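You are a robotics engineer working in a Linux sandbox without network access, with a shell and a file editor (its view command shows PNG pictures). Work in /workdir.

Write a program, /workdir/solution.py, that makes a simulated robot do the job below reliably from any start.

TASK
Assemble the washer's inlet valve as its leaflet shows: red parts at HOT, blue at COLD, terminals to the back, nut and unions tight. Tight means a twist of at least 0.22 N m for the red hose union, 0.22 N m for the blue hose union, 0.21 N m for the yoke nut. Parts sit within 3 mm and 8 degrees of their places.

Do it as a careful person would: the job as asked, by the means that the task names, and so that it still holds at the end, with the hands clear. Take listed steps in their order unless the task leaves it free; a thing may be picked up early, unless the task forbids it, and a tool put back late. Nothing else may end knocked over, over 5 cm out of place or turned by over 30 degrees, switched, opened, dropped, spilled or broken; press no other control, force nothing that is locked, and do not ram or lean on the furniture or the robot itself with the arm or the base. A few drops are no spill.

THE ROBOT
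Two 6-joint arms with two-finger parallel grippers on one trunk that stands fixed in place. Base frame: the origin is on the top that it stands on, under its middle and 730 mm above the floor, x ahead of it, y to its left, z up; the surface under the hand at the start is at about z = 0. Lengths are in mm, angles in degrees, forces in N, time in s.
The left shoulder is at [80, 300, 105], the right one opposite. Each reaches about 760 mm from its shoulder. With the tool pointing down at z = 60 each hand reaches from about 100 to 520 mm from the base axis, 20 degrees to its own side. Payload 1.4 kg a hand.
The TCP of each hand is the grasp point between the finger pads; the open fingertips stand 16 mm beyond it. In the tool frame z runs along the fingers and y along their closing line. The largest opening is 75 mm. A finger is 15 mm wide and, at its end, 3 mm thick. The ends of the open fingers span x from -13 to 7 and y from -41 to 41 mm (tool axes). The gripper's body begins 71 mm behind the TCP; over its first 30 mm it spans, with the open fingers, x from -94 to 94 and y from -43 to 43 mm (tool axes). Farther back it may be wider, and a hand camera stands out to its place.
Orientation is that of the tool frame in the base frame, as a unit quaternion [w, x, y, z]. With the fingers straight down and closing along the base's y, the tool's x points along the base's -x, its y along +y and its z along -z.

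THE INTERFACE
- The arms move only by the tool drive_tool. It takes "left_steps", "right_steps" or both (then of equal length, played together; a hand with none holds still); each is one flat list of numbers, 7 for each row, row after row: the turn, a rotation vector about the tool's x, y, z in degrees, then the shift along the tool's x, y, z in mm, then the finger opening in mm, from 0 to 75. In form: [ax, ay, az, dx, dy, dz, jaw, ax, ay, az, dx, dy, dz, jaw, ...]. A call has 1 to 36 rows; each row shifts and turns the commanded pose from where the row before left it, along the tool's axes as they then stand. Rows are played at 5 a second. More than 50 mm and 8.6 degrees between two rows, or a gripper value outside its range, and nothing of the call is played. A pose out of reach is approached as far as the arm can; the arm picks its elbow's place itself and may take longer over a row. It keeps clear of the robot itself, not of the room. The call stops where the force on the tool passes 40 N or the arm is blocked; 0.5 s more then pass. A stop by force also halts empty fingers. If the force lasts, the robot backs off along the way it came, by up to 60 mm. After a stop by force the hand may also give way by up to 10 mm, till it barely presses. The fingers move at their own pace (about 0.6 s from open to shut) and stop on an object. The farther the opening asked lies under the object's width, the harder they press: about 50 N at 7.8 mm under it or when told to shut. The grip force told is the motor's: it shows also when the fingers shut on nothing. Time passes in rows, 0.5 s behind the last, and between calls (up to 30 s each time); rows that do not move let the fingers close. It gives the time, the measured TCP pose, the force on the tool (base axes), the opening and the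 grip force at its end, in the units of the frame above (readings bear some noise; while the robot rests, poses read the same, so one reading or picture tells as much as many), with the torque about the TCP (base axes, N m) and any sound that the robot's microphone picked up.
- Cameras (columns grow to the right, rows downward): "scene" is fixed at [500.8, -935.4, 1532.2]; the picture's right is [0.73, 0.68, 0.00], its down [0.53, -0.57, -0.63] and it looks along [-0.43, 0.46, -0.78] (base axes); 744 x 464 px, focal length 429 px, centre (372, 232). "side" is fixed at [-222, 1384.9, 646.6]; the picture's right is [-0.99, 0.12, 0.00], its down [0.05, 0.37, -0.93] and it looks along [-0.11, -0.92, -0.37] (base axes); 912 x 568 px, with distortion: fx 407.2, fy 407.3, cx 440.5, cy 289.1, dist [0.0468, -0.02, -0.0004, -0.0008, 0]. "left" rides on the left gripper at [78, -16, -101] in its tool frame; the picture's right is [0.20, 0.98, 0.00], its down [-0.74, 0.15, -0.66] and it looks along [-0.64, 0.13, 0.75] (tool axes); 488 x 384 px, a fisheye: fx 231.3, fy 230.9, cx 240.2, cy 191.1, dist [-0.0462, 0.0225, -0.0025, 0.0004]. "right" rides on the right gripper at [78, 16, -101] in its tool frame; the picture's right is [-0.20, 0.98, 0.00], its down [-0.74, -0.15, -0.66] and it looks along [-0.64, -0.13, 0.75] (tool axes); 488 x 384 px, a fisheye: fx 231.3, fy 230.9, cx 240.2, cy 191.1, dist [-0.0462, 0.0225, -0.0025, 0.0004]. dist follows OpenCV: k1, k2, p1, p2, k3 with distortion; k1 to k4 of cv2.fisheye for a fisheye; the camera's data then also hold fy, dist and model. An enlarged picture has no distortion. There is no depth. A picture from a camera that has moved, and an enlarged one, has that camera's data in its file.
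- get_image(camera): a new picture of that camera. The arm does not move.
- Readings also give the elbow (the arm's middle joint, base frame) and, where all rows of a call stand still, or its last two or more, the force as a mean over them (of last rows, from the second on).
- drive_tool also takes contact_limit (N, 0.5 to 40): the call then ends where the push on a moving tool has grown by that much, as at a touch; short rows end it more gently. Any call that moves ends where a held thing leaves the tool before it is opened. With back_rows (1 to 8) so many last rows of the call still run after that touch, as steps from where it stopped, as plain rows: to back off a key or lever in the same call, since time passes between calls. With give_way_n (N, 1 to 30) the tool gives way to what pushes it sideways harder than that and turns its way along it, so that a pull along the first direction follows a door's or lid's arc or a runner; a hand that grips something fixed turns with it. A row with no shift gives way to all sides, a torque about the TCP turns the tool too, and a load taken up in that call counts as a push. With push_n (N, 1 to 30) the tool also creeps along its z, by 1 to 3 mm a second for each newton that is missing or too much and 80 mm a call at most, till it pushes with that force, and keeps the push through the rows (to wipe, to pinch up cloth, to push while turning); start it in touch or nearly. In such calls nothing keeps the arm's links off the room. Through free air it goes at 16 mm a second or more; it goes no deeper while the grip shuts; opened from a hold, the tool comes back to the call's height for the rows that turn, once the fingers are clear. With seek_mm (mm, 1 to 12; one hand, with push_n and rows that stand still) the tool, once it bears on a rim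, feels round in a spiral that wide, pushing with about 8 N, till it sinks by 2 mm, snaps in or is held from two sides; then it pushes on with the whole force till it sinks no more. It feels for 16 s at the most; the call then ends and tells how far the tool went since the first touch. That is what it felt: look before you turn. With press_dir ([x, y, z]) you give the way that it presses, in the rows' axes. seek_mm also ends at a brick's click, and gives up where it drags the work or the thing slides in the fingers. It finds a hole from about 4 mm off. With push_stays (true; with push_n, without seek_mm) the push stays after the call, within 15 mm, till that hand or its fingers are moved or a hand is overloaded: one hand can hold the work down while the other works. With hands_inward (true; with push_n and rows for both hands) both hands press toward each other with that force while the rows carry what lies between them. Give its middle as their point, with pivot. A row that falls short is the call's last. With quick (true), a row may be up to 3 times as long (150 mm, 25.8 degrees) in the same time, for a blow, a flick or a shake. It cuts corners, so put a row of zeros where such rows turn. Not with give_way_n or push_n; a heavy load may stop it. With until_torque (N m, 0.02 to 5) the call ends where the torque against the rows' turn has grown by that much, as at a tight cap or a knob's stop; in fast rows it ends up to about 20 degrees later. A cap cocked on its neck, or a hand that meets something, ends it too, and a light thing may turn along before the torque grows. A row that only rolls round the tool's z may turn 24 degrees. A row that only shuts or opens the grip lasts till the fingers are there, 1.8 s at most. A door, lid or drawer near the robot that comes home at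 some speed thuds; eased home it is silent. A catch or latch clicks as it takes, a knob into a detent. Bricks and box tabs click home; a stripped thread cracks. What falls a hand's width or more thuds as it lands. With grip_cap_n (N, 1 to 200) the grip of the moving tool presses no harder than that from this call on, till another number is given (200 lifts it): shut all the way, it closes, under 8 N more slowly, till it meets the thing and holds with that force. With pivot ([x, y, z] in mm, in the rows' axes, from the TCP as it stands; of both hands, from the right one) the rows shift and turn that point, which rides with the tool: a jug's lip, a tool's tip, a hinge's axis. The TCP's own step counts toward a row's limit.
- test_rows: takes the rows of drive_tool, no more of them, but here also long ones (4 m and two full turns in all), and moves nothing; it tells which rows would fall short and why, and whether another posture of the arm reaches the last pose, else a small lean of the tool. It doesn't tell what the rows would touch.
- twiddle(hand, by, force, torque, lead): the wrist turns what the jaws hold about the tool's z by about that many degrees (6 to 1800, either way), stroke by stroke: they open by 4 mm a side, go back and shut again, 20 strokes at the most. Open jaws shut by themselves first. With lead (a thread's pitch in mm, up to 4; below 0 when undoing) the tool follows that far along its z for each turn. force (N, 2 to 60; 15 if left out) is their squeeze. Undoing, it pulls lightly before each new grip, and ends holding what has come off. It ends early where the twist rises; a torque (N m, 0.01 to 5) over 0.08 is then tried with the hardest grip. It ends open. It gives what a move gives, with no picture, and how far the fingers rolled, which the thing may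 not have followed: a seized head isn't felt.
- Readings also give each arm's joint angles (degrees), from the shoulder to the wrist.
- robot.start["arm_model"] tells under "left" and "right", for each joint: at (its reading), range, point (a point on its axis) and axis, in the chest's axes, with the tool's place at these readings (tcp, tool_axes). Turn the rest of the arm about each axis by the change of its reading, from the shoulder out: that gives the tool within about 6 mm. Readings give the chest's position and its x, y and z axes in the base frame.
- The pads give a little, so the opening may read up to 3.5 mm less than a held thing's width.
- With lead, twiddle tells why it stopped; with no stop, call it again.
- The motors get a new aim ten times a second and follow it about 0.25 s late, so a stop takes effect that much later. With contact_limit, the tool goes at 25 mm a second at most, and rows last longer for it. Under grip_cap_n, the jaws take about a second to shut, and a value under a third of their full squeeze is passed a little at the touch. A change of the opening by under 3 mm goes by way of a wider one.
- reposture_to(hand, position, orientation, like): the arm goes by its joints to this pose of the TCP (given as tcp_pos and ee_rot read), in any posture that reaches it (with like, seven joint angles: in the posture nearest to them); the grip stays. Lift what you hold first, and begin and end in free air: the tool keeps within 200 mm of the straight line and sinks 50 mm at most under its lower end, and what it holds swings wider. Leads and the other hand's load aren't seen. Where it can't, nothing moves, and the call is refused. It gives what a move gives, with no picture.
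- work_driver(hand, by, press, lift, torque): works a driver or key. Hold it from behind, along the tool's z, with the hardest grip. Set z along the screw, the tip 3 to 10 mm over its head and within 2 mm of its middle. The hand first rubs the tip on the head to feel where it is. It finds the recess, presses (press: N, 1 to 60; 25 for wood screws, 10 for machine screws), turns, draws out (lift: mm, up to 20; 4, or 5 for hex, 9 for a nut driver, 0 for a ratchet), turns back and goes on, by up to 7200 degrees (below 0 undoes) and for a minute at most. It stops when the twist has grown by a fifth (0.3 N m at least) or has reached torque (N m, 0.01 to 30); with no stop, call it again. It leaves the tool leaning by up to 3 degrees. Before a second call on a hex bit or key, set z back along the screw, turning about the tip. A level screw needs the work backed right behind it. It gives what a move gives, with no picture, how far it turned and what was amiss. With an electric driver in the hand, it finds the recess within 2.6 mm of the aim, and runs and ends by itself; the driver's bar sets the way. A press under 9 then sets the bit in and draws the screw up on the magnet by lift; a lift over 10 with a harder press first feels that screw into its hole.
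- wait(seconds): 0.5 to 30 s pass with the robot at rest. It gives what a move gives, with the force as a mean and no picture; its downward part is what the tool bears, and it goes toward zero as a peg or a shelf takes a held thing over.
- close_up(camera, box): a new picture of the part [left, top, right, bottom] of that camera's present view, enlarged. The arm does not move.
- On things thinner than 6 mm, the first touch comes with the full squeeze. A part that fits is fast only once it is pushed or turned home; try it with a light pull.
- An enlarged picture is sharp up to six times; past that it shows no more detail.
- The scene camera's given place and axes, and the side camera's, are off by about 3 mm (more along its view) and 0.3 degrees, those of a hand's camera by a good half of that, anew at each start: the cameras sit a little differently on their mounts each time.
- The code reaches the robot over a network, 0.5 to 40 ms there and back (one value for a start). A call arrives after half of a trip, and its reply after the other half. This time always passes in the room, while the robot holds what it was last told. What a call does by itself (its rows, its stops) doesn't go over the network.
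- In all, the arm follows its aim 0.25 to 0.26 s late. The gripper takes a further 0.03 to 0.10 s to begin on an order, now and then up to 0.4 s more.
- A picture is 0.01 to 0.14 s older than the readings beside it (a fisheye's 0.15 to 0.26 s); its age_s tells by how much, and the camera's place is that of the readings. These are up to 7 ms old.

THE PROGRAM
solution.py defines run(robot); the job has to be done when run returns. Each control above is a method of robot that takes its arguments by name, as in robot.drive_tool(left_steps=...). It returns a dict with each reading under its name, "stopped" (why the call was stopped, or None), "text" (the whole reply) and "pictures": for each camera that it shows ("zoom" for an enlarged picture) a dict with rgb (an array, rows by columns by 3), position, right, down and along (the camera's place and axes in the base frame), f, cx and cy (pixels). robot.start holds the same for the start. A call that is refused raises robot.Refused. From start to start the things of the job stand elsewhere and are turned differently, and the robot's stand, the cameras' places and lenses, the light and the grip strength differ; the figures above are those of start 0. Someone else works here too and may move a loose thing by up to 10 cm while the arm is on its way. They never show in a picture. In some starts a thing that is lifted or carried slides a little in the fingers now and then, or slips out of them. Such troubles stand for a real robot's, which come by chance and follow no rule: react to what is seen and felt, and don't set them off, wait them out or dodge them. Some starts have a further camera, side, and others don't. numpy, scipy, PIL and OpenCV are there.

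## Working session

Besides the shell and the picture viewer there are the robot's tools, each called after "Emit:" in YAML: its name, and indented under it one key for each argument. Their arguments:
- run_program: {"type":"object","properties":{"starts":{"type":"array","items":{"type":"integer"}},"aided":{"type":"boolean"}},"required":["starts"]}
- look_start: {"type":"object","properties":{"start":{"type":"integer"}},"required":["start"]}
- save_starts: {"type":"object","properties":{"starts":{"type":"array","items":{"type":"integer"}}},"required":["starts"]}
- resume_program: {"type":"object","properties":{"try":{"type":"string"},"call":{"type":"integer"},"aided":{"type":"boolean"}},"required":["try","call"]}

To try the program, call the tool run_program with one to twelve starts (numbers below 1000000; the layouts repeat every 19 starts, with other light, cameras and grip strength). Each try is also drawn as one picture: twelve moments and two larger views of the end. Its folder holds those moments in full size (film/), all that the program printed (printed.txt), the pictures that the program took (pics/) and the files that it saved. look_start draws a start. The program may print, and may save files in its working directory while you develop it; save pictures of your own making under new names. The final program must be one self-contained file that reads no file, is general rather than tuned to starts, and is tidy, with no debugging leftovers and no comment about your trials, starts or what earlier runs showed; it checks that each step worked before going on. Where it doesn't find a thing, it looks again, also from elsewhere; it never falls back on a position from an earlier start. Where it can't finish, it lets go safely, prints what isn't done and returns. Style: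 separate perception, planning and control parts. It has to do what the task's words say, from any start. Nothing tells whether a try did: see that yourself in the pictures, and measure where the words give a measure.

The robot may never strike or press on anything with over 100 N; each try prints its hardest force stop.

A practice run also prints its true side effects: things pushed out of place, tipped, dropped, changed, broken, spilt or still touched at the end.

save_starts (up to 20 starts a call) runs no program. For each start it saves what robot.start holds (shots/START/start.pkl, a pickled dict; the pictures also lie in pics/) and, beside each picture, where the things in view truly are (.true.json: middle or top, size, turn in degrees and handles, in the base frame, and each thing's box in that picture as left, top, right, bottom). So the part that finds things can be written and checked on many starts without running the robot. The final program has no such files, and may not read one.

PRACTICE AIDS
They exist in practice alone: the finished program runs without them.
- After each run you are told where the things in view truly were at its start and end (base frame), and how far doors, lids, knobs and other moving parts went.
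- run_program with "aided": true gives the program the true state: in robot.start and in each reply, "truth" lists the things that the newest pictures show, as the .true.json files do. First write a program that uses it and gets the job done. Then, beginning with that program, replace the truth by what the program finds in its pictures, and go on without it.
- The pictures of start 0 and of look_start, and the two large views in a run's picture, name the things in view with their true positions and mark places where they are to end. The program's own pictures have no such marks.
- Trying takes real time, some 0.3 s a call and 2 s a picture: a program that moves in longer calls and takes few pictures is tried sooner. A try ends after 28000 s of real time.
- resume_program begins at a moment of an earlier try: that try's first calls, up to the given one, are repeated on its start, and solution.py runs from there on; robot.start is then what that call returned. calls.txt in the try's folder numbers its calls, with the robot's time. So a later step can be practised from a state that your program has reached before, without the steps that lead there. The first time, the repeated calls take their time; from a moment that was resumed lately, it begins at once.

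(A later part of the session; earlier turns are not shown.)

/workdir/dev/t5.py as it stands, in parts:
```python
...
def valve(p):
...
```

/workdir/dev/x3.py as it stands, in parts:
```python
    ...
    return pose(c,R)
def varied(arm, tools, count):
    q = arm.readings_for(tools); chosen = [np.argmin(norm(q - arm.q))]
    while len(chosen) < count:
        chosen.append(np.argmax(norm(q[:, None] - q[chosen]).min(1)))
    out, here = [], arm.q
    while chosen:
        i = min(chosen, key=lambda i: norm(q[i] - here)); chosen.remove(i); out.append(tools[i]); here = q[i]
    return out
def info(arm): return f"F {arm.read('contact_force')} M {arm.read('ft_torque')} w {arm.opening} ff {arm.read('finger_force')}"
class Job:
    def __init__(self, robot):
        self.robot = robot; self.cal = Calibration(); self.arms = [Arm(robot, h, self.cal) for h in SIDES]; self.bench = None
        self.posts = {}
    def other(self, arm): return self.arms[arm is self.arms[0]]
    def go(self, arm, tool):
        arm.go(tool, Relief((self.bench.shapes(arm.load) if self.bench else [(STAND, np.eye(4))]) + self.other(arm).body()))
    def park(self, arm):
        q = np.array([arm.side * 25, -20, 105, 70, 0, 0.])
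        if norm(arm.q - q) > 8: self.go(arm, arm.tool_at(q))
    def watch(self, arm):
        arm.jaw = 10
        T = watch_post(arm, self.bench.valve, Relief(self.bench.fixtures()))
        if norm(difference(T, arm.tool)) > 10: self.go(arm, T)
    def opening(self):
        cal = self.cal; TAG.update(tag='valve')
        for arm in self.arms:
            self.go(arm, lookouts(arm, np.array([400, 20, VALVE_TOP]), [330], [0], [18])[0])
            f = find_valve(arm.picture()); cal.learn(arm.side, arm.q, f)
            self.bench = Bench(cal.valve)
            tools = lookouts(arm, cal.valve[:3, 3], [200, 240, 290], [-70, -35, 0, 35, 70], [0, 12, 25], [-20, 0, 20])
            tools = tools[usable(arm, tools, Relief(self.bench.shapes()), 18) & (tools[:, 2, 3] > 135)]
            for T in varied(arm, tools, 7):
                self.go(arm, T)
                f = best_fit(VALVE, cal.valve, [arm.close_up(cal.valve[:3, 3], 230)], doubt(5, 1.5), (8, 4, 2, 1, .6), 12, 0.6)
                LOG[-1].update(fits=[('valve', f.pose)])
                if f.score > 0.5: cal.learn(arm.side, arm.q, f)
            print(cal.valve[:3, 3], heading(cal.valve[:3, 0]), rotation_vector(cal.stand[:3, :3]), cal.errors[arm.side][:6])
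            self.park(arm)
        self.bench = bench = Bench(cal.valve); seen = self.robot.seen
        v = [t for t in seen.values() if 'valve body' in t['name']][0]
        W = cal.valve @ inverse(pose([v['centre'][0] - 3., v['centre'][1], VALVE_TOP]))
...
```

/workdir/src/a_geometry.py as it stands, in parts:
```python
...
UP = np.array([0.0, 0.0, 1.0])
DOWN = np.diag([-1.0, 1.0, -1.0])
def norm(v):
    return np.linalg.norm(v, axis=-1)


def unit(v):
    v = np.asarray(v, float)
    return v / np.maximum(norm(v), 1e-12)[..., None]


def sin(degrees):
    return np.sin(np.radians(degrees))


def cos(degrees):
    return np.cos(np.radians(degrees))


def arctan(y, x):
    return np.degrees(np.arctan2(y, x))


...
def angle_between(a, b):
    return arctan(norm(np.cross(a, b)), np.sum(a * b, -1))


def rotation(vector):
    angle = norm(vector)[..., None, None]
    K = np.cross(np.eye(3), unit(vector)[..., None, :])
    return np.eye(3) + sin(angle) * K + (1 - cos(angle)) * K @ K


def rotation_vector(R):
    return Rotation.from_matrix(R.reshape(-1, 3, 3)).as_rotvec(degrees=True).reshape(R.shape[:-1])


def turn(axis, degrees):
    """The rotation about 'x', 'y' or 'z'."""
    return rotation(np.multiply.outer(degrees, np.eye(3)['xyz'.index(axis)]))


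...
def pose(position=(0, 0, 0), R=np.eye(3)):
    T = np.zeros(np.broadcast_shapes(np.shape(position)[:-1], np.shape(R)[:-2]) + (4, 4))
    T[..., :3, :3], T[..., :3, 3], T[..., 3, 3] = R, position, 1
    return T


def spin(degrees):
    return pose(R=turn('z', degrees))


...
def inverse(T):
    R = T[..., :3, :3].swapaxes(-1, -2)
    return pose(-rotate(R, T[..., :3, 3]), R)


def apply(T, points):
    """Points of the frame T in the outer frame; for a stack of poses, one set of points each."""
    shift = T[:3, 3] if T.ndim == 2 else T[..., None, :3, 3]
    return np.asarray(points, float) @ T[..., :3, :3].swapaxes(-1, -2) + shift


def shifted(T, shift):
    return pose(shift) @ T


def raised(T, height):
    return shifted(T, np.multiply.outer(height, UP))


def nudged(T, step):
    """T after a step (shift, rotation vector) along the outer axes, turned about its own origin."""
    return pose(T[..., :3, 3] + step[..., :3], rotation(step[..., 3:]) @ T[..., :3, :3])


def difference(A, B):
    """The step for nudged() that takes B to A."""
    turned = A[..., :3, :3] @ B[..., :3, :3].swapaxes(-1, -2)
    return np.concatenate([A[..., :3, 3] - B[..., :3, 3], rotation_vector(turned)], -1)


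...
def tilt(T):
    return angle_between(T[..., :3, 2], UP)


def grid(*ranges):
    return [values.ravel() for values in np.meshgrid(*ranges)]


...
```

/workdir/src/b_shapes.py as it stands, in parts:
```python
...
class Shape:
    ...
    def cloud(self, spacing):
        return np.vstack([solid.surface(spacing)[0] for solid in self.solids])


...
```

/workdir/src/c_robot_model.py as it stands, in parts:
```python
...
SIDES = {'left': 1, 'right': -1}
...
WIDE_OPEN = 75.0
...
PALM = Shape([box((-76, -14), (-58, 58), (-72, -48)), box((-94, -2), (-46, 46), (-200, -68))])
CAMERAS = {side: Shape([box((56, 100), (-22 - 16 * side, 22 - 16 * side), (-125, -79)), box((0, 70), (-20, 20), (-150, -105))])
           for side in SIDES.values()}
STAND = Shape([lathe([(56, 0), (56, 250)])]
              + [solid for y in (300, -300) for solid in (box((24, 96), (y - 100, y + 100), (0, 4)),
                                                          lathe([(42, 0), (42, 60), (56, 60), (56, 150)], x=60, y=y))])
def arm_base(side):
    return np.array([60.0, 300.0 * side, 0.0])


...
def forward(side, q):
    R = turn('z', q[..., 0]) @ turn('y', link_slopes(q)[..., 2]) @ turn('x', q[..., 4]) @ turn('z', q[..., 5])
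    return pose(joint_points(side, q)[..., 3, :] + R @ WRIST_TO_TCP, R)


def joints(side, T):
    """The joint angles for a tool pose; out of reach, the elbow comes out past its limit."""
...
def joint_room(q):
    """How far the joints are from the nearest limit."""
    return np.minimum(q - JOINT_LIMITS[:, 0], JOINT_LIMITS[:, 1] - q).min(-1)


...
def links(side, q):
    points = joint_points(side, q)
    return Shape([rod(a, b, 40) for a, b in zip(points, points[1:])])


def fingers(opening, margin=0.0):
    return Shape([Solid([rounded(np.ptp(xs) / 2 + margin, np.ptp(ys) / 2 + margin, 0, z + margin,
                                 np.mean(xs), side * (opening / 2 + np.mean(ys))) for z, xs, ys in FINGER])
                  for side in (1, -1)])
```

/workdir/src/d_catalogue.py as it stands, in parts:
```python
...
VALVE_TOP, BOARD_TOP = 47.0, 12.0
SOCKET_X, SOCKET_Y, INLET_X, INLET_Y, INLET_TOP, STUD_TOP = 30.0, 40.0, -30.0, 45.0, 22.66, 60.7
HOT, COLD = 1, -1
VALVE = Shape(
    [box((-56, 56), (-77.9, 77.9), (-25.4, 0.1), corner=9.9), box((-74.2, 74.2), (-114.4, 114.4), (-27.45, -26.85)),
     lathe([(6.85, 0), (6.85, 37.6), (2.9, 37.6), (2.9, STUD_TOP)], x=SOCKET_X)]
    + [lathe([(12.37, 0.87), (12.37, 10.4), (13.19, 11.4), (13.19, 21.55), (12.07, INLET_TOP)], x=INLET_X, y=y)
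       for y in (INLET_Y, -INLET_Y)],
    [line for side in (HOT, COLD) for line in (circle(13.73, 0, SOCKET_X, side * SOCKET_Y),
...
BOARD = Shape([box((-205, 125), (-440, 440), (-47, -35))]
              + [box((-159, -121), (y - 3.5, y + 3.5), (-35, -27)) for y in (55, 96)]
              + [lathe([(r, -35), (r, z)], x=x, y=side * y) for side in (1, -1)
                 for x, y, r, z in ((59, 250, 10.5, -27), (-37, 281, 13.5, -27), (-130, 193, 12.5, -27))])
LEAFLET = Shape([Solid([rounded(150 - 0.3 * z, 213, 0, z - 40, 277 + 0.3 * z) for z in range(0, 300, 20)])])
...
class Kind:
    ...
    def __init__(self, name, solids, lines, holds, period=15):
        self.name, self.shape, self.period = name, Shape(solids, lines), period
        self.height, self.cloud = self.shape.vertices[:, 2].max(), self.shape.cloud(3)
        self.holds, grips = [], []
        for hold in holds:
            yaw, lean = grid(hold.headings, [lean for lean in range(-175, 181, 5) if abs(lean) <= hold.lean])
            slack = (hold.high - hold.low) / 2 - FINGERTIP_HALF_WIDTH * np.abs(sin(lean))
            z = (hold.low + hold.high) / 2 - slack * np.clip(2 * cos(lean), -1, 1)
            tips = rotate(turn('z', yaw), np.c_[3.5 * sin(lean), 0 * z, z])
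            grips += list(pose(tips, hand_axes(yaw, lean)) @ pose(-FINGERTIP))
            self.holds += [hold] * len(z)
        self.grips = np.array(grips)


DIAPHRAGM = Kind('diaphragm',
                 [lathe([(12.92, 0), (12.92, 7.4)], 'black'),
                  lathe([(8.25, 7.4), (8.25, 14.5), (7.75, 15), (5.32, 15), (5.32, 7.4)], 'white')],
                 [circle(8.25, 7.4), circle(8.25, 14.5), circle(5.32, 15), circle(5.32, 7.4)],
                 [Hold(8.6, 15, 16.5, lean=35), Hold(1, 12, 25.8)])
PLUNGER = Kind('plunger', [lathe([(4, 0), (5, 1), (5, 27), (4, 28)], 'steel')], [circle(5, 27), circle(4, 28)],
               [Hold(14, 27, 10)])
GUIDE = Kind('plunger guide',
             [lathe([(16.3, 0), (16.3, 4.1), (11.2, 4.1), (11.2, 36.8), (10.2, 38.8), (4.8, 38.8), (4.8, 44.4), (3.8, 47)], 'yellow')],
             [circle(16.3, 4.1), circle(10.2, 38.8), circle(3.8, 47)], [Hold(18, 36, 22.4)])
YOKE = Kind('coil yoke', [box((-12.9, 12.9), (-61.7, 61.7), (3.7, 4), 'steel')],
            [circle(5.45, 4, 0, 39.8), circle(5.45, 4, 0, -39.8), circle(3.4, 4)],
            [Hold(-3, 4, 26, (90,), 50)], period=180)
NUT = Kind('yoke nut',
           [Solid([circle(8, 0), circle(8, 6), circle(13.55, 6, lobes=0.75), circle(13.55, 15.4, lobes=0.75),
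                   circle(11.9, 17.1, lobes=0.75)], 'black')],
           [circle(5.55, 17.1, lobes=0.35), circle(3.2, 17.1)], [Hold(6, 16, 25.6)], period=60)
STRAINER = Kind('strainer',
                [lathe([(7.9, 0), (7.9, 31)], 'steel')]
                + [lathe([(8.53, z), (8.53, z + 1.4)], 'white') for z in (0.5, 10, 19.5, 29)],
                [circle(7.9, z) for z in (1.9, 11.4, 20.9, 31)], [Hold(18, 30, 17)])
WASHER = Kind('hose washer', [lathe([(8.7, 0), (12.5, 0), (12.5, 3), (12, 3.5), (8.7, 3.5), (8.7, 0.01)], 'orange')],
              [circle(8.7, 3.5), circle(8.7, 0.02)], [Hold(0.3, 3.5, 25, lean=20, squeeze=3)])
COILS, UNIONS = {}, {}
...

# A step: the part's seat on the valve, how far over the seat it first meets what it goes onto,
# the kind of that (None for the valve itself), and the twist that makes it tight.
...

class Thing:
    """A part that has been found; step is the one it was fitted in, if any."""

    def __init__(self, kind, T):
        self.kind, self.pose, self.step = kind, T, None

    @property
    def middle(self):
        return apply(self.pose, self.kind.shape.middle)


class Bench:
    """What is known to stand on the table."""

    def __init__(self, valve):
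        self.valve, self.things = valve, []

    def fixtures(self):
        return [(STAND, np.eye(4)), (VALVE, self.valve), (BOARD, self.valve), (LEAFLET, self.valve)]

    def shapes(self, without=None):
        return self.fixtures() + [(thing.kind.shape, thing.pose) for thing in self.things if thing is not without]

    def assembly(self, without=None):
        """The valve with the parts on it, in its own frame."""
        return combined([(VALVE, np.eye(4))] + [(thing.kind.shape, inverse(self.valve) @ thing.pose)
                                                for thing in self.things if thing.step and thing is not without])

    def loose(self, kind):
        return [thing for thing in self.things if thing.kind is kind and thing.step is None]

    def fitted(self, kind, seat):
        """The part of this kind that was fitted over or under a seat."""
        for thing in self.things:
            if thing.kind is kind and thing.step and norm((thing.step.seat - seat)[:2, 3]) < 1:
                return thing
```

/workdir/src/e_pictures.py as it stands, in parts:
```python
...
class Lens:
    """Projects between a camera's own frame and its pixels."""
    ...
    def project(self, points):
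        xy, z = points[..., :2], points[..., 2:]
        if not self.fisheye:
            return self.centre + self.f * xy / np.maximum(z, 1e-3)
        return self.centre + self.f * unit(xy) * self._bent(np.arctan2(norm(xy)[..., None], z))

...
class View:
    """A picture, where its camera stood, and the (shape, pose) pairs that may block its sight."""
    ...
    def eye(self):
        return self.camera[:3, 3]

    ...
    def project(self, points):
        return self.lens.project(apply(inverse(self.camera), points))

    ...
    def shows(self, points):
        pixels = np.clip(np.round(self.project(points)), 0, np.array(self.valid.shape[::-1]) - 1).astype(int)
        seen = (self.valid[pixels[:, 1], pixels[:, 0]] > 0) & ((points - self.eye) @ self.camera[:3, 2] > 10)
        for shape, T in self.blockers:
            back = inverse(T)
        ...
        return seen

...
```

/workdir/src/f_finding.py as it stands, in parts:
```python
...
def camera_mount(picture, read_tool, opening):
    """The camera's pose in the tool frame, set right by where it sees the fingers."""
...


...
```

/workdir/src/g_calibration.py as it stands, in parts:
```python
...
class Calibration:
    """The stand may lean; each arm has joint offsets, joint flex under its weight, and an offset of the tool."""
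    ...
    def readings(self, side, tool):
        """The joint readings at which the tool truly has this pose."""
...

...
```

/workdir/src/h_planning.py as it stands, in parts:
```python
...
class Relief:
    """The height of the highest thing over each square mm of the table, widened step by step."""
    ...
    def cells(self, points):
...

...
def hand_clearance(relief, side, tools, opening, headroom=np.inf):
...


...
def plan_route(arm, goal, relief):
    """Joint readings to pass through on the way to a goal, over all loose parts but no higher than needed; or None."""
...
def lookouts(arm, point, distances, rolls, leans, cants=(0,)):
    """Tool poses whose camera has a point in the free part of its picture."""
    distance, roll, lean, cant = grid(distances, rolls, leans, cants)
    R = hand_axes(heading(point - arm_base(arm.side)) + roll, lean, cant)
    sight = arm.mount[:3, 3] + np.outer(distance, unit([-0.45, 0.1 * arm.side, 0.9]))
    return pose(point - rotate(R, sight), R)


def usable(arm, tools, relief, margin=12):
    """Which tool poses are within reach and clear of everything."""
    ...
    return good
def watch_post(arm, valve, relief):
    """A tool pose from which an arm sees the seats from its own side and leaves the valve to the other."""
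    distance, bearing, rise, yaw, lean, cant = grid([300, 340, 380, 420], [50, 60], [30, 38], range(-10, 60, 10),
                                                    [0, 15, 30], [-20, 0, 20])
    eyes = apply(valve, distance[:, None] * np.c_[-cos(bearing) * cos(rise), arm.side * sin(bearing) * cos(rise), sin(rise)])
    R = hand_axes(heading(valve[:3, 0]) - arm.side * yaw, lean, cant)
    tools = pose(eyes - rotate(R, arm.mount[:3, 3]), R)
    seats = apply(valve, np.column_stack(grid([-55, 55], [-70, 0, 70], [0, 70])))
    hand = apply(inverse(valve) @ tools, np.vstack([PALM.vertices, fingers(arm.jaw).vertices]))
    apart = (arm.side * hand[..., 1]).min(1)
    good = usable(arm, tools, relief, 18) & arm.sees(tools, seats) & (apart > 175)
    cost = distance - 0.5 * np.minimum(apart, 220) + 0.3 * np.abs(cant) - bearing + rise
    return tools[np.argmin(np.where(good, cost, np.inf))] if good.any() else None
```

View /tmp/m.png

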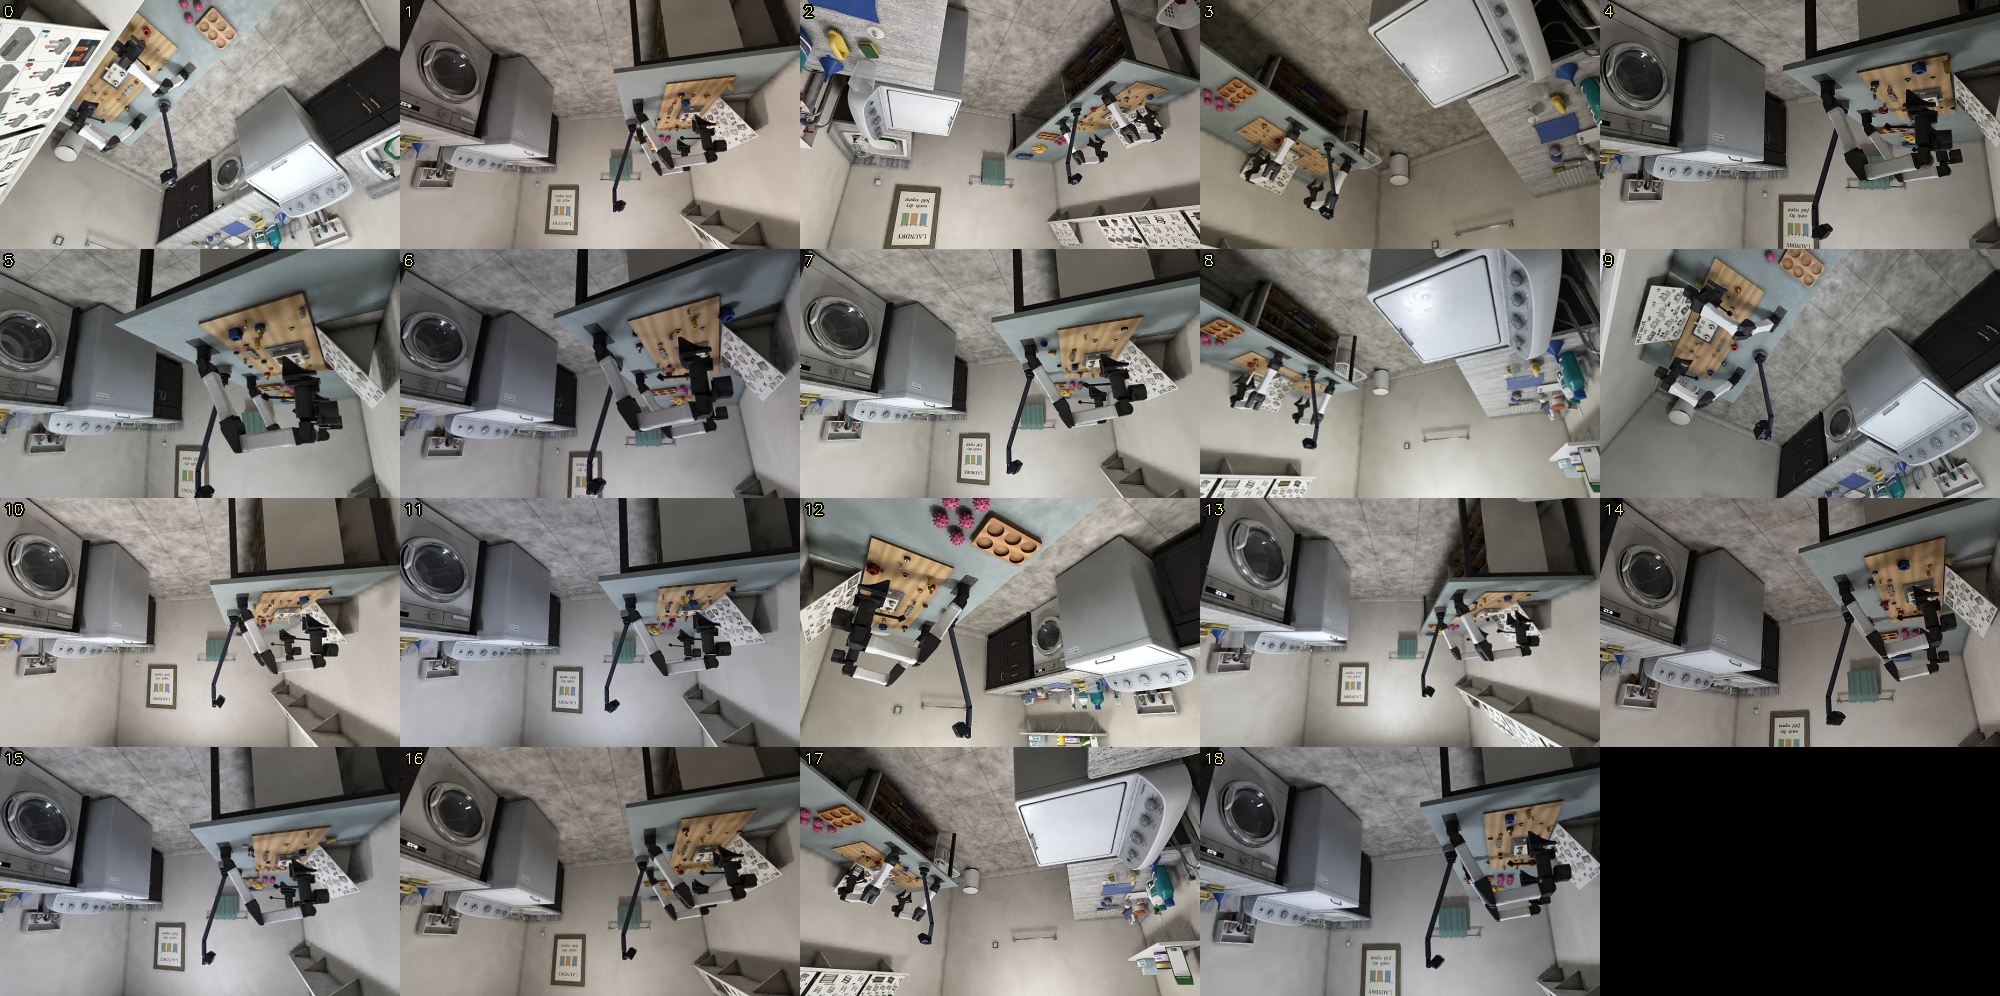

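```bash
cd /workdir; cp -r src old/src_v1; python3 - <<'P'
import re
def sub(f,a,b,n=1):
    s=open(f).read(); assert a in s,(f,a); open(f,'w').write(s.replace(a,b,n))
# ---- catalogue
f='src/d_catalogue.py'
sub(f,'''class Bench:
    """What is known to stand on the table."""

    def __init__(self, valve):
        self.valve, self.things = valve, []

    def fixtures(self):
        return [(STAND, np.eye(4)), (VALVE, self.valve), (BOARD, self.valve), (LEAFLET, self.valve)]
''','''class Bench:
    """What is known to stand on the table. The board's frame is the valve's as it was first found."""

    def __init__(self, valve):
        self.valve, self.board, self.things = valve, valve, []

    def fixtures(self):
        return [(STAND, np.eye(4)), (VALVE, self.valve), (BOARD, self.board), (LEAFLET, self.board)]

    def move_valve(self, valve):
        for thing in self.things:
            if thing.step:
                thing.pose = valve @ inverse(self.valve) @ thing.pose
        self.valve = valve
''')
sub(f,'''    def fitted(self, kind, seat):
        """The part of this kind that was fitted over or under a seat."""
        for thing in self.things:
            if thing.kind is kind and thing.step and norm((thing.step.seat - seat)[:2, 3]) < 1:
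                return thing
''','''    def fitted(self, step):
        return next((thing for thing in self.things if thing.step is step), None)

    def seat(self, step):
        return self.valve @ step.seat

    def entrance(self, step):
        """The seat, moved under the top of the part that the step's part has to pass over."""
        seat, base = self.seat(step), step.onto and self.fitted(step.onto)
        if base:
            seat[:2, 3] = apply(base.pose, [0, 0, base.kind.height])[:2]
        return seat
''')
s=open(f).read()
a=s.index("# A step: the part's seat");b=s.index('class Thing')
s=s[:a]+'''
class Step:
    """One part's place on the valve.

    entry: how far over its seat the part first meets what it goes onto; onto: the step that put that there;
    drop: how far over its seat the fingers have to let go; twist and pitch: of its thread, if it has one.
    """

    def __init__(self, name, kind, seat, entry, onto=None, drop=0.0, twist=0.0, pitch=0.0):
        self.name, self.kind, self.seat, self.entry, self.onto = name, kind, pose(seat), entry, onto
        self.drop, self.twist, self.pitch = drop, twist, pitch


def leaflet_steps():
    sockets, inlets = [], []
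    for side, label in ((HOT, 'HOT'), (COLD, 'COLD')):
        x, y = SOCKET_X, side * SOCKET_Y
        diaphragm = Step(f'diaphragm at {label}', DIAPHRAGM, (x, y, -7), 7)
        plunger = Step(f'plunger at {label}', PLUNGER, (x, y, 0.4), 7.6, diaphragm)
        guide = Step(f'plunger guide at {label}', GUIDE, (x, y, 0), 28.4, plunger)
        sockets.append([diaphragm, plunger, guide, Step(f'coil at {label}', COILS[side], (x, y, 4), 42, guide)])
        x, y = INLET_X, side * INLET_Y
        inlets.append([Step(f'strainer at {label}', STRAINER, (x, y, -9), INLET_TOP + 9, drop=16),
                       Step(f'washer at {label}', WASHER, (x, y, INLET_TOP), 0),
                       Step(f'hose union at {label}', UNIONS[side], (x, y, 10), INLET_TOP + 3.5 - 10, twist=0.22, pitch=2.2)])
    return [*(step for pair in zip(*sockets) for step in pair),
            Step('yoke', YOKE, (SOCKET_X, 0, 38), STUD_TOP - 38),
            Step('yoke nut', NUT, (SOCKET_X, 0, 42.5), STUD_TOP - 42.5, twist=0.21, pitch=1.0),
            *(step for pair in zip(*inlets) for step in pair)]


STEPS = leaflet_steps()


'''+s[b:]
open(f,'w').write(s)
P
cat > src/i_transfers.py <<'P'
# =============================================================================
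# Planning: which arm takes a part how, and where to
# =============================================================================

JAW_PLAY, STROKE_PLAY = 7.0, 18.0
SPINS = np.arange(0, 360, 15)

# grip: the tool's pose in the part's frame; goal: the part's seat if final, else a pose on the board;
# stroke: how far a threaded part can be turned from there in one go.
Transfer = namedtuple('Transfer', 'arm hold grip goal final stroke', defaults=(0,))


def backed_off(tools, distance):
    """Tool poses drawn up along the planes of their finger pads."""
    closing = tools[..., :3, 1]
    return shifted(tools, distance * unit(UP - closing * closing[..., 2:]))


def efforts(arm, kind, tools, relief, lift, play=JAW_PLAY):
    """How awkward it is to hold a part at these tool poses, one row for each grip, and to rise from there."""
    lean = 180 - tilt(tools)
    good = (lean < 48) & (np.abs(tools[..., 2, 1]) < sin(30))
    room, clearance = np.zeros(good.shape), np.zeros(good.shape)
    room[good] = joint_room(arm.readings_for(np.array([tools[good], backed_off(tools[good], lift)]))).min(0)
    for hold in set(kind.holds):
        chosen = (room > 2) & np.array([other is hold for other in kind.holds])[:, None]
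        if chosen.any():
            clearance[chosen] = hand_clearance(relief, arm.side, tools[chosen], hold.width + play, headroom=-0.5)
    with np.errstate(divide='ignore'):
        return 20 / np.maximum(room - 2, 0) + 6 / np.maximum(clearance - 0.5, 0) + (lean / 20) ** 2


def seating(arm, step, seat, relief):
    """For each grip: the least effort at the seat, the part's spin there, and the stroke for a thread."""
    kind, lift = step.kind, step.entry - step.drop + 10
    spins = SPINS if step.twist else SPINS[SPINS % kind.period == 0]
    tools = raised(seat, step.drop) @ spin(spins) @ kind.grips[:, None]
    costs = efforts(arm, kind, tools, relief, lift, STROKE_PLAY if step.twist else JAW_PLAY)
    if not step.twist:
        return costs.min(1), spins[costs.argmin(1)], np.zeros(len(costs))
    strokes = np.array([60, 120, 180])
    costs = np.hstack([np.max([np.roll(costs, k, 1) for k in range(stroke // 15 + 1)], 0) + 720 / stroke for stroke in strokes])
    best = costs.argmin(1)
    return costs.min(1) - 6, spins[best % len(spins)], strokes[best // len(spins)]


def free_spots(bench, relief, count):
    """Poses on bare board that both arms reach, with the most room around them."""
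    x, y = grid(np.arange(-190, 0, 6.0), np.arange(-260, 261, 6.0))
    points = apply(bench.board, np.c_[x, y, np.full(len(x), BOARD_TOP - VALVE_TOP)])
    bare = np.uint8(relief.levels[0] == BOARD_TOP)
    room = cv2.distanceTransform(bare, cv2.DIST_L2, 3)[relief.cells(points)]
    reach = np.max([norm(points - arm_base(side)) for side in SIDES.values()], 0)
    merit, spots = np.minimum(room, 45) - 0.1 * np.maximum(reach - 400, 0), []
    for _ in range(count):
        spots.append(points[np.argmax(merit)])
        merit[norm(points - spots[-1]) < 50] = -np.inf
    return pose(np.array(spots))


def set_downs(kind, grips):
    """For each grip, the most upright pose in which the hand can put a part on a level, and its tilt."""
    lean = arctan(grips[:, 2, 0], -grips[:, 2, 2])
    tipped = np.sign(lean) * np.maximum(np.abs(lean) - 35, 0)
    poses = pose(R=rotation(grips[:, :3, 1] * -tipped[:, None]))
    return raised(poses, -apply(poses, kind.shape.vertices)[..., 2].min(1)), np.abs(tipped)


def plan_transfer(arms, bench, part, step, relief):
    """The easiest way to a part's seat, or else to a spot on the board from which there is one."""
    kind, seat = part.kind, bench.seat(step)
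    alike = SPINS[SPINS % kind.period == 0]
    picks = {arm: efforts(arm, kind, part.pose @ spin(alike) @ kind.grips[:, None], relief, 40) for arm in arms}
    seatings = {arm: seating(arm, step, seat, relief) for arm in arms}
    options = []

    def offer(arm, costs, goals, final):
        costs = costs + picks[arm].min(1)
        i = np.argmin(costs)
        picked = spin(alike[picks[arm][i].argmin()])
        options.append((costs[i], Transfer(arm, kind.holds[i], picked @ kind.grips[i], goals[i] @ inverse(picked),
                                           final, seatings[arm][2][i])))

    for arm in arms:
        offer(arm, seatings[arm][0], seat @ spin(seatings[arm][1]), True)
    if min(cost for cost, _ in options) > 10:
        poses, tipped = set_downs(kind, kind.grips)
        toppling = 4 + (tipped / kind.tipping) ** 2 * 30 + 20 * (tipped > 0.8 * kind.tipping)
        toppling[tipped > max(tilt(part.pose) - 30, 0)] = np.inf
        for spot in free_spots(bench, relief, 2):
            stands = spot @ spin(SPINS)
            onward = np.min([efforts(arm, kind, stands @ kind.grips[:, None], relief, 40) + seatings[arm][0][:, None]
                             for arm in arms], (0, 1))
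            onward = np.tile(onward.reshape(len(alike), -1).min(0), len(alike))
            for arm in arms:
                costs = efforts(arm, kind, stands @ (poses @ kind.grips)[:, None], relief, 20) + onward
                offer(arm, costs.min(1) + toppling, stands[costs.argmin(1)] @ poses, False)
    cost, transfer = min(options, key=lambda option: option[0])
    return transfer if np.isfinite(cost) else None


def plan_set_down(arm, bench, relief):
    """A tool pose that puts the part in the hand on bare board, or None."""
    grip = inverse(arm.load_pose)
    tools = (free_spots(bench, relief, 3)[:, None] @ spin(SPINS) @ set_downs(arm.load.kind, grip[None])[0] @ grip).reshape(-1, 4, 4)
    good = joint_room(arm.readings_for(np.array([tools, raised(tools, 20)]))).min(0) > 2
    good &= hand_clearance(relief, arm.side, tools, arm.opening + JAW_PLAY, headroom=-2) >= 2
    return tools[np.argmin(np.where(good, norm(arm.readings_for(tools) - arm.q), np.inf))] if good.any() else None


def roomy_opening(arm, tool, width, relief):
    """The widest of some openings round a part that leaves the fingers clear of its neighbours."""
    for play in (28, 20, 13):
        if hand_clearance(relief, arm.side, tool[None], width + play + 6, headroom=-0.5)[0] > 0:
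            return width + play
    return width + JAW_PLAY


P
python3 - <<'P'
def sub(f,a,b,n=1):
    s=open(f).read(); assert a in s,(f,a); open(f,'w').write(s.replace(a,b,n))
f='/workdir/src/d_catalogue.py'
sub(f,"""        self.holds, grips = [], []
""","""        foot = self.shape.vertices[self.shape.vertices[:, 2] < 0.1]
        self.tipping = arctan(np.abs(foot[:, 1]).max(initial=4), self.cloud[:, 2].mean())
        self.holds, grips = [], []
""")
f='/workdir/src/h_planning.py'
sub(f,"unit([-0.45, 0.1 * arm.side, 0.9])","unit([-0.33, 0.1 * arm.side, 0.94])")
sub(f,"good = usable(arm, tools, relief, 18) & arm.sees(tools, seats) & (apart > 175)","good = usable(arm, tools, relief, 18) & arm.sees(tools, seats).all(1) & (apart > 175)")
s=open(f).read().rstrip('\n')+'''


def varied(arm, tools, count):
    """So many of the tool poses, as unlike each other in posture as can be, in the order of a short tour."""
    q = arm.readings_for(tools)
    chosen = [np.argmin(norm(q - arm.q))]
    while len(chosen) < min(count, len(q)):
        chosen.append(np.argmax(norm(q[:, None] - q[chosen]).min(1)))
    tour = [chosen.pop(0)]
    while chosen:
        tour.append(chosen.pop(np.argmin(norm(q[chosen] - q[tour[-1]]))))
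    return tools[tour]


def search_points(bench, margin):
    """Points on and round the board at which parts may lie within reach."""
    x, y = grid(np.arange(-205 - margin, 126 + margin, 20.0), np.arange(-380 - margin, 381 + margin, 20.0))
    points = apply(bench.board, np.c_[x, y, np.zeros(len(x))])
    relief = Relief(bench.fixtures())
    points[:, 2] = relief.levels[0][relief.cells(points)] + 10.0
    reach = np.min([norm(points - arm_base(side)) for side in SIDES.values()], 0)
    return points[(points[:, 0] > 90) & (points[:, 2] < VALVE_TOP + 15) & (reach > 75) & (reach < 610)]


def in_plain_view(eyes, points):
    """Which points are near enough to each eye, and seen steeply enough."""
    rays = eyes[..., None, :] - points
    return (norm(rays) < 430) & (angle_between(rays, UP) < 42)


def plan_look(arm, points, worth, relief, blockers):
    """The tool pose from which the camera sees the greatest worth of points, and that worth."""
    bearing, out, height, lean, roll = grid(range(-60, 46, 15), [120, 200, 280, 360, 440], [130, 190, 250],
                                            [-10, 10, 30], [-80, -40, 0, 40, 80])
    bearing = bearing * arm.side
    tools = pose(arm_base(arm.side) + np.c_[out * cos(bearing), out * sin(bearing), height],
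                 turn('z', bearing) @ turn('y', -lean) @ turn('z', roll) @ DOWN)
    tools = tools[(np.abs(tools[:, 1, 3]) < 520) & (tools[:, 0, 3] > 130)]
    tools = tools[usable(arm, tools, relief, 18)]
    eyes, q = (tools @ arm.mount)[:, :3, 3], arm.readings_for(tools)
    seen = in_plain_view(eyes, points)
    ease = np.exp(-np.abs(q - arm.q).max(1) / 400)
    rough = np.argsort(-(seen @ worth) * ease)[:150]
    seen = seen[rough] & arm.sees(tools[rough], points)
    best, most = None, 0.0
    for k in np.argsort(-(seen @ worth) * ease[rough])[:12]:
        i = rough[k]
        view = View(arm.first_picture, tools[i] @ arm.mount, blockers + [(links(arm.side, q[i]), np.eye(4))])
        gain = worth[seen[k]] @ view.shows(points[seen[k]]) * ease[i]
        if gain > most:
            best, most = tools[i], gain
    return best, most


'''
open(f,'w').write(s)
P
cat > src/j_arm.py <<'P'
# =============================================================================
# Control: one arm with its gripper and camera
# =============================================================================

class Trouble(Exception):
    """Something did not come off."""


class Arm:
    """Its tool poses are true ones: read poses set right by the calibration and by a local correction."""

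    def __init__(self, robot, name, calibration):
        self.robot, self.name, self.side, self.calibration = robot, name, SIDES[name], calibration
        self.reading, self.jaw, self.correction = robot.start, WIDE_OPEN, np.eye(4)
        self.load, self.load_pose = None, None
        self.first_picture = robot.start['pictures'][name]
        self.lens = Lens(self.first_picture)
        self.mount = camera_mount(self.first_picture, self.read_pose, self.opening)

    def read(self, what):
        return np.asarray(self.reading[f'{self.name}_{what}'], float)

    @property
    def read_pose(self):
        return pose(self.read('tcp_pos'), Rotation.from_quat(np.roll(self.read('ee_rot'), -1)).as_matrix())

    @property
    def q(self):
        return joints(self.side, self.read_pose)

    @property
    def tool(self):
        return self.tool_at(self.q)

    @property
    def opening(self):
        return float(self.read('gripper_width'))

    def twist_about(self, axis):
        """The torque on the tool about an upright axis, in N m."""
        lever = (self.tool - axis)[:3, 3] / 1000
        return (self.read('ft_torque') + np.cross(lever, self.read('contact_force')))[2]

    def tool_at(self, q):
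        return self.correction @ self.calibration.tool(self.side, q)

    def readings_for(self, tool):
        return self.calibration.readings(self.side, inverse(self.correction) @ tool)

    def load_cloud(self):
        """Points on the part in the hand, in the tool frame."""
        return np.zeros((0, 3)) if self.load is None else apply(self.load_pose, self.load.kind.cloud)

    def hand(self):
        return [(fingers(self.opening, margin=0.5), self.tool), (PALM, self.tool)]

    def body(self):
        return self.hand() + [(CAMERAS[self.side], self.tool), (links(self.side, self.q), np.eye(4))]

    def sees(self, tools, points):
        """For each tool pose, which points are well inside the picture and clear of the fingers."""
        view = View(self.first_picture, self.mount, [(fingers(self.jaw, margin=2), np.eye(4)), (PALM, np.eye(4))])
        view.valid = cv2.erode(view.valid, np.ones((25, 25)), borderValue=0)
        return view.shows(apply(inverse(tools), points).reshape(-1, 3)).reshape(len(tools), -1)

    def close_up(self, point, width):
        """An enlarged view that spans about this many mm around a point."""
        camera = self.tool @ self.mount
        local = apply(inverse(camera), point)
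        half = np.clip(self.lens.f[0] * np.arctan(width / 2 / norm(local)), 41, 150)
        middle = np.clip(self.lens.project(local), half, np.array(self.lens.size) - half)
        reply = self.robot.close_up(camera=self.name, box=[int(v) for v in (*(middle - half), *(middle + half))])
        return View(reply['pictures']['zoom'], camera, self.hand())

    def play(self, path, **options):
        """Plays one row for each set of joint readings in the path. Tells what stopped it, if anything."""
        poses = forward(self.side, np.vstack([self.q, path]))
        steps = inverse(poses[:-1]) @ poses[1:]
        rows = np.c_[rotation_vector(steps[:, :3, :3]), steps[:, :3, 3], np.full(len(steps), self.jaw)].round(4)
        for first in range(0, len(rows), 36):
            steps = {f'{self.name}_steps': rows[first:first + 36].ravel().tolist()}
            self.reading = self.robot.drive_tool(**steps, **options)
            if self.load:
                self.load.pose = self.tool @ self.load_pose
            if self.reading['stopped']:
                return self.reading['stopped']
        return None

    def rows_along(self, way, stride, sweep=8.0):
        """Joint readings along way(shares), no more than stride mm and sweep degrees apart."""
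        poses = forward(self.side, way(np.linspace(0, 1, 33)))
        steps = difference(poses[1:], poses[:-1])
        count = int(32 * max(norm(steps[:, :3]).max() / stride, norm(steps[:, 3:]).max() / sweep)) + 1
        return way(np.linspace(0, 1, count + 1)[1:])

    def travel(self, stops):
        path, here = [], self.q
        for stop in stops:
            path += [*self.rows_along(lambda shares: here + np.outer(shares, stop - here), 45), stop]
            here = stop
        return self.play(path)

    def follow(self, tools_at, stride, sweep=8.0, rest=1, **options):
        """Moves the tool along the poses tools_at(shares), and rests for some rows."""
        path = self.rows_along(lambda shares: self.readings_for(tools_at(shares)), stride, sweep)
        if joint_room(path).min() < min(joint_room(self.q), 0) - 0.5:
            raise Trouble('a move is out of reach')
        return self.play([*path] + [path[-1]] * rest, **options)

    def line(self, goal, stride=20, **options):
        """Moves the tool straight to a pose."""
        start = self.tool
        step = difference(goal, start)
        return self.follow(lambda shares: nudged(start, np.outer(shares, step)), stride, **options)

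    def swivel(self, axis, degrees, lift=0.0, **options):
        """Turns the tool about an upright axis; the lift comes early on."""
        start = inverse(axis) @ self.tool
        return self.follow(lambda shares: raised(axis @ spin(degrees * shares) @ start, lift * np.minimum(5 * shares, 1)),
                           20, **options)

    def settle(self, goal, within, tries=4, **options):
        """Repeats a short move until the readings show the tool close to a pose."""
        for _ in range(tries):
            off = difference(goal, self.tool)
            if norm(off[:3] * [1, 1, 0.6]) < within and norm(off[3:]) < 1.2:
                return
            self.line(goal, **options)

    def pushing(self, force):
        """The options that make a move press straight down."""
        return {'push_n': force, 'press_dir': (-self.tool[2, :3]).tolist()}

    def squeeze(self, force):
        self.jaw = 0.0
        self.play([self.q] * 2, grip_cap_n=force)

    def let_go(self, opening):
        self.jaw, self.load = min(opening, WIDE_OPEN), None
        self.play([self.q], grip_cap_n=200)


class Station:
    """The two arms at the bench, and their moves through free space."""

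    PARKED = np.array([25.0, -20, 105, 70, 0, 0])

    def __init__(self, robot):
        self.calibration, self.bench, self.watcher = Calibration(), None, None
        self.arms = [Arm(robot, name, self.calibration) for name in SIDES]

    def other(self, arm):
        return self.arms[arm is self.arms[0]]

    def relief(self, arm):
        """All that an arm and its load have to keep clear of."""
        shapes = self.bench.shapes(without=arm.load) if self.bench else [(STAND, np.eye(4))]
        return Relief(shapes + self.other(arm).body())

    def go(self, arm, tool):
        if self.watcher is arm:
            self.watcher = None
        stops = plan_route(arm, arm.readings_for(tool), self.relief(arm))
        if stops is None:
            raise Trouble('there is no clear way')
        stopped = arm.travel(stops)
        if stopped:
            raise Trouble(stopped)

    def park(self, arm):
        q = self.PARKED * [arm.side, 1, 1, 1, 1, 1]
        if norm(arm.q - q) > 8:
            self.go(arm, arm.tool_at(q))

    def post(self, arm):
        """Takes an arm to where it watches the other's work at the valve."""
        if self.watcher is not arm:
            arm.jaw, arm.correction = 10.0, np.eye(4)
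            tool = watch_post(arm, self.bench.valve, Relief(self.bench.fixtures()))
            if tool is None:
                raise Trouble('there is no place to watch the valve from')
            if norm(difference(tool, arm.tool)) > 10:
                self.go(arm, tool)


P
cat dev/pm.py
```

```text
from lib import *
M={}
M['diaphragm']=(dict(r=13,h=7.4,cr=8.3,H=15.05,b=5.35,c=0.5),lambda p:Shape([lathe([(p['r'],0),(p['r'],p['h'])],'black'),lathe([(p['cr'],p['h']),(p['cr'],p['H']-p['c']),(p['cr']-p['c'],p['H']),(p['b'],p['H']),(p['b'],p['h'])],'white')],[circle(p['cr'],p['h']),circle(p['b'],p['H']),circle(p['b'],p['h'])]))
M['plunger']=(dict(r=5,H=28,c=.8,c0=.8),lambda p:Shape([lathe([(p['r']-p['c0'],0),(p['r'],p['c0']),(p['r'],p['H']-p['c']),(p['r']-p['c'],p['H'])],'steel')],[circle(p['r'],p['H']-p['c'])]))
M['plunger guide']=(dict(r=16,h=4,tr=11,th=38,tc=1.,tcz=2.,pr=4.7,H=46,c=1,cz=2.5),lambda p:Shape([lathe([(p['r'],0),(p['r'],p['h']),(p['tr'],p['h']),(p['tr'],p['th']-p['tcz']),(p['tr']-p['tc'],p['th']),(p['pr'],p['th']),(p['pr'],p['H']-p['cz']),(p['pr']-p['c'],p['H'])],'yellow')],[circle(p['r'],p['h']),circle(p['tr']-p['tc'],p['th'])]))
def strainer(p):
    zs=[p['z0']+k*p['dz'] for k in range(4)]
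    return Shape([lathe([(p['ri'],0),(p['ri'],p['H'])],'steel')]+[lathe([(p['r'],z),(p['r'],z+p['t'])],'white') for z in zs],[circle(p['ri'],p['H'])]+[circle(p['ri'],z+p['t']) for z in zs[:3]])
M['strainer']=(dict(r=8.5,H=31,ri=7.9,z0=.5,dz=9.5,t=1.4),strainer)
M['hose washer']=(dict(r=12.5,ri=8.7,H=3.5,c=.5),lambda p:Shape([lathe([(p['ri'],0),(p['r'],0),(p['r'],p['H']-p['c']),(p['r']-p['c'],p['H']),(p['ri'],p['H']),(p['ri'],0.01)],'orange')],[circle(p['ri'],p['H']),circle(p['ri'],0.02)]))
M['hose union']=(dict(r=17.8,h=15,c=2.,cz=2.5,dr=13.6,dz=21,nr=6,bz=24,b2=7.2,b1z=26,b2z=38.5,tr=5.9,H=45,bi=4.4,r0=17.8,ri=14),lambda p:Shape([lathe([(p['r0'],0),(p['r'],p['h']),(p['r']-p['c'],p['h']+p['cz'])],'red'),lathe([(p['dr'],p['h']+p['cz']),(p['dr'],p['dz']),(p['nr'],p['bz']),(p['b2'],p['b1z']),(p['b2'],p['b2z']),(p['tr'],p['H'])],'brass')],[circle(p['dr'],p['dz']),circle(p['bi'],p['H']),circle(p['ri'],0)]))
M['yoke nut']=(dict(r=13.4,a=.75,z0=6,h=15.3,c=1.6,cr=8,H=17,ir=5.5,ia=.35,b=3.2),lambda p:Shape([Solid([circle(p['cr'],0),circle(p['cr'],p['z0']),circle(p['r'],p['z0'],lobes=p['a']),circle(p['r'],p['h'],lobes=p['a']),circle(p['r']-p['c'],p['H'],lobes=p['a'])],'black')],[circle(p['ir'],p['H'],lobes=p['ia']),circle(p['b'],p['H'])]))
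M['coil']=(dict(w=19,cr=5,H=33.7,b=11.9,f=.5,ty=10.1,tx=25.4,t0=14,t1=26),lambda p:Shape([Solid([rounded(p['w']-d,p['w']-d,p['cr']-d,z) for d,z in((p['f'],0),(0,p['f']),(0,p['H']-p['f']),(p['f'],p['H']))],'red'),box((19,p['tx']),(-p['ty'],p['ty']),(p['t0'],p['t1']),'black')],[circle(p['b'],p['H']),rounded(p['w']-.2,p['w']-.2,p['cr'],p['H']-.1)]))
M['coil yoke']=(dict(l=62,w=13,H=4,hy=40,hr=5.45,c=3.4),lambda p:Shape([box((-p['w'],p['w']),(-p['l'],p['l']),(p['H']-.3,p['H']),'steel')],[circle(p['hr'],p['H'],0,p['hy']),circle(p['hr'],p['H'],0,-p['hy']),circle(p['c'],p['H'])]))
def kind(n): return n.replace('red ','').replace('blue ','')
def truth_pose(t):
    k=kind(t['name']);R=turn('z',t['yaw']+90) if k in('coil','coil yoke') else turn('z',t['yaw'])
    c=np.array(t['centre'],float)-(R@[7.5,0,0] if k=='coil' else 0);c[2]=t['foot_top_z'][0]
    return pose(c,R)
def ori_maps(view,cell):
    im=cv2.resize(view.rgb,None,fx=1/cell,fy=1/cell,interpolation=cv2.INTER_AREA)
    gx,gy=colour_gradients(lab_colours(im),.7)
    return [np.pad(saturating(np.maximum(norm(gx*cos(a)+gy*sin(a))-1.5*norm(gy*cos(a)-gx*sin(a)),0),2),60) for a in range(0,180,15)]
def search(sh,view,Ts,rng=20):
    sc=view.scale(Ts[0][:3,3]);cell=max(1,round(sc*.7));R=min(59,int(rng*sc/cell))
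    maps=ori_maps(view,cell);res=[]
    for T in Ts:
        P,uv,n,w=view.outline(sh,T,2.)
        if len(P)<10: continue
        c=np.round((uv+.5)/cell-.5).astype(int)+60;b=np.round(heading(n)/15).astype(int)%12
        S=np.zeros((2*R+1,2*R+1),np.float32)
        for (x,y),k,ww in zip(c,b,w): S+=ww*maps[k][y-R:y+R+1,x-R:x+R+1]
        S/=w.sum()+1e-9;j,i=np.unravel_index(S.argmax(),S.shape)
        ray=view.rays(view.project(T[:3,3])+np.array([i-R,j-R])*cell)
        res.append((S.max(),pose(view.eye+ray*norm(T[:3,3]-view.eye),T[:3,:3])))
    res.sort(key=lambda r:-r[0]);return res
```

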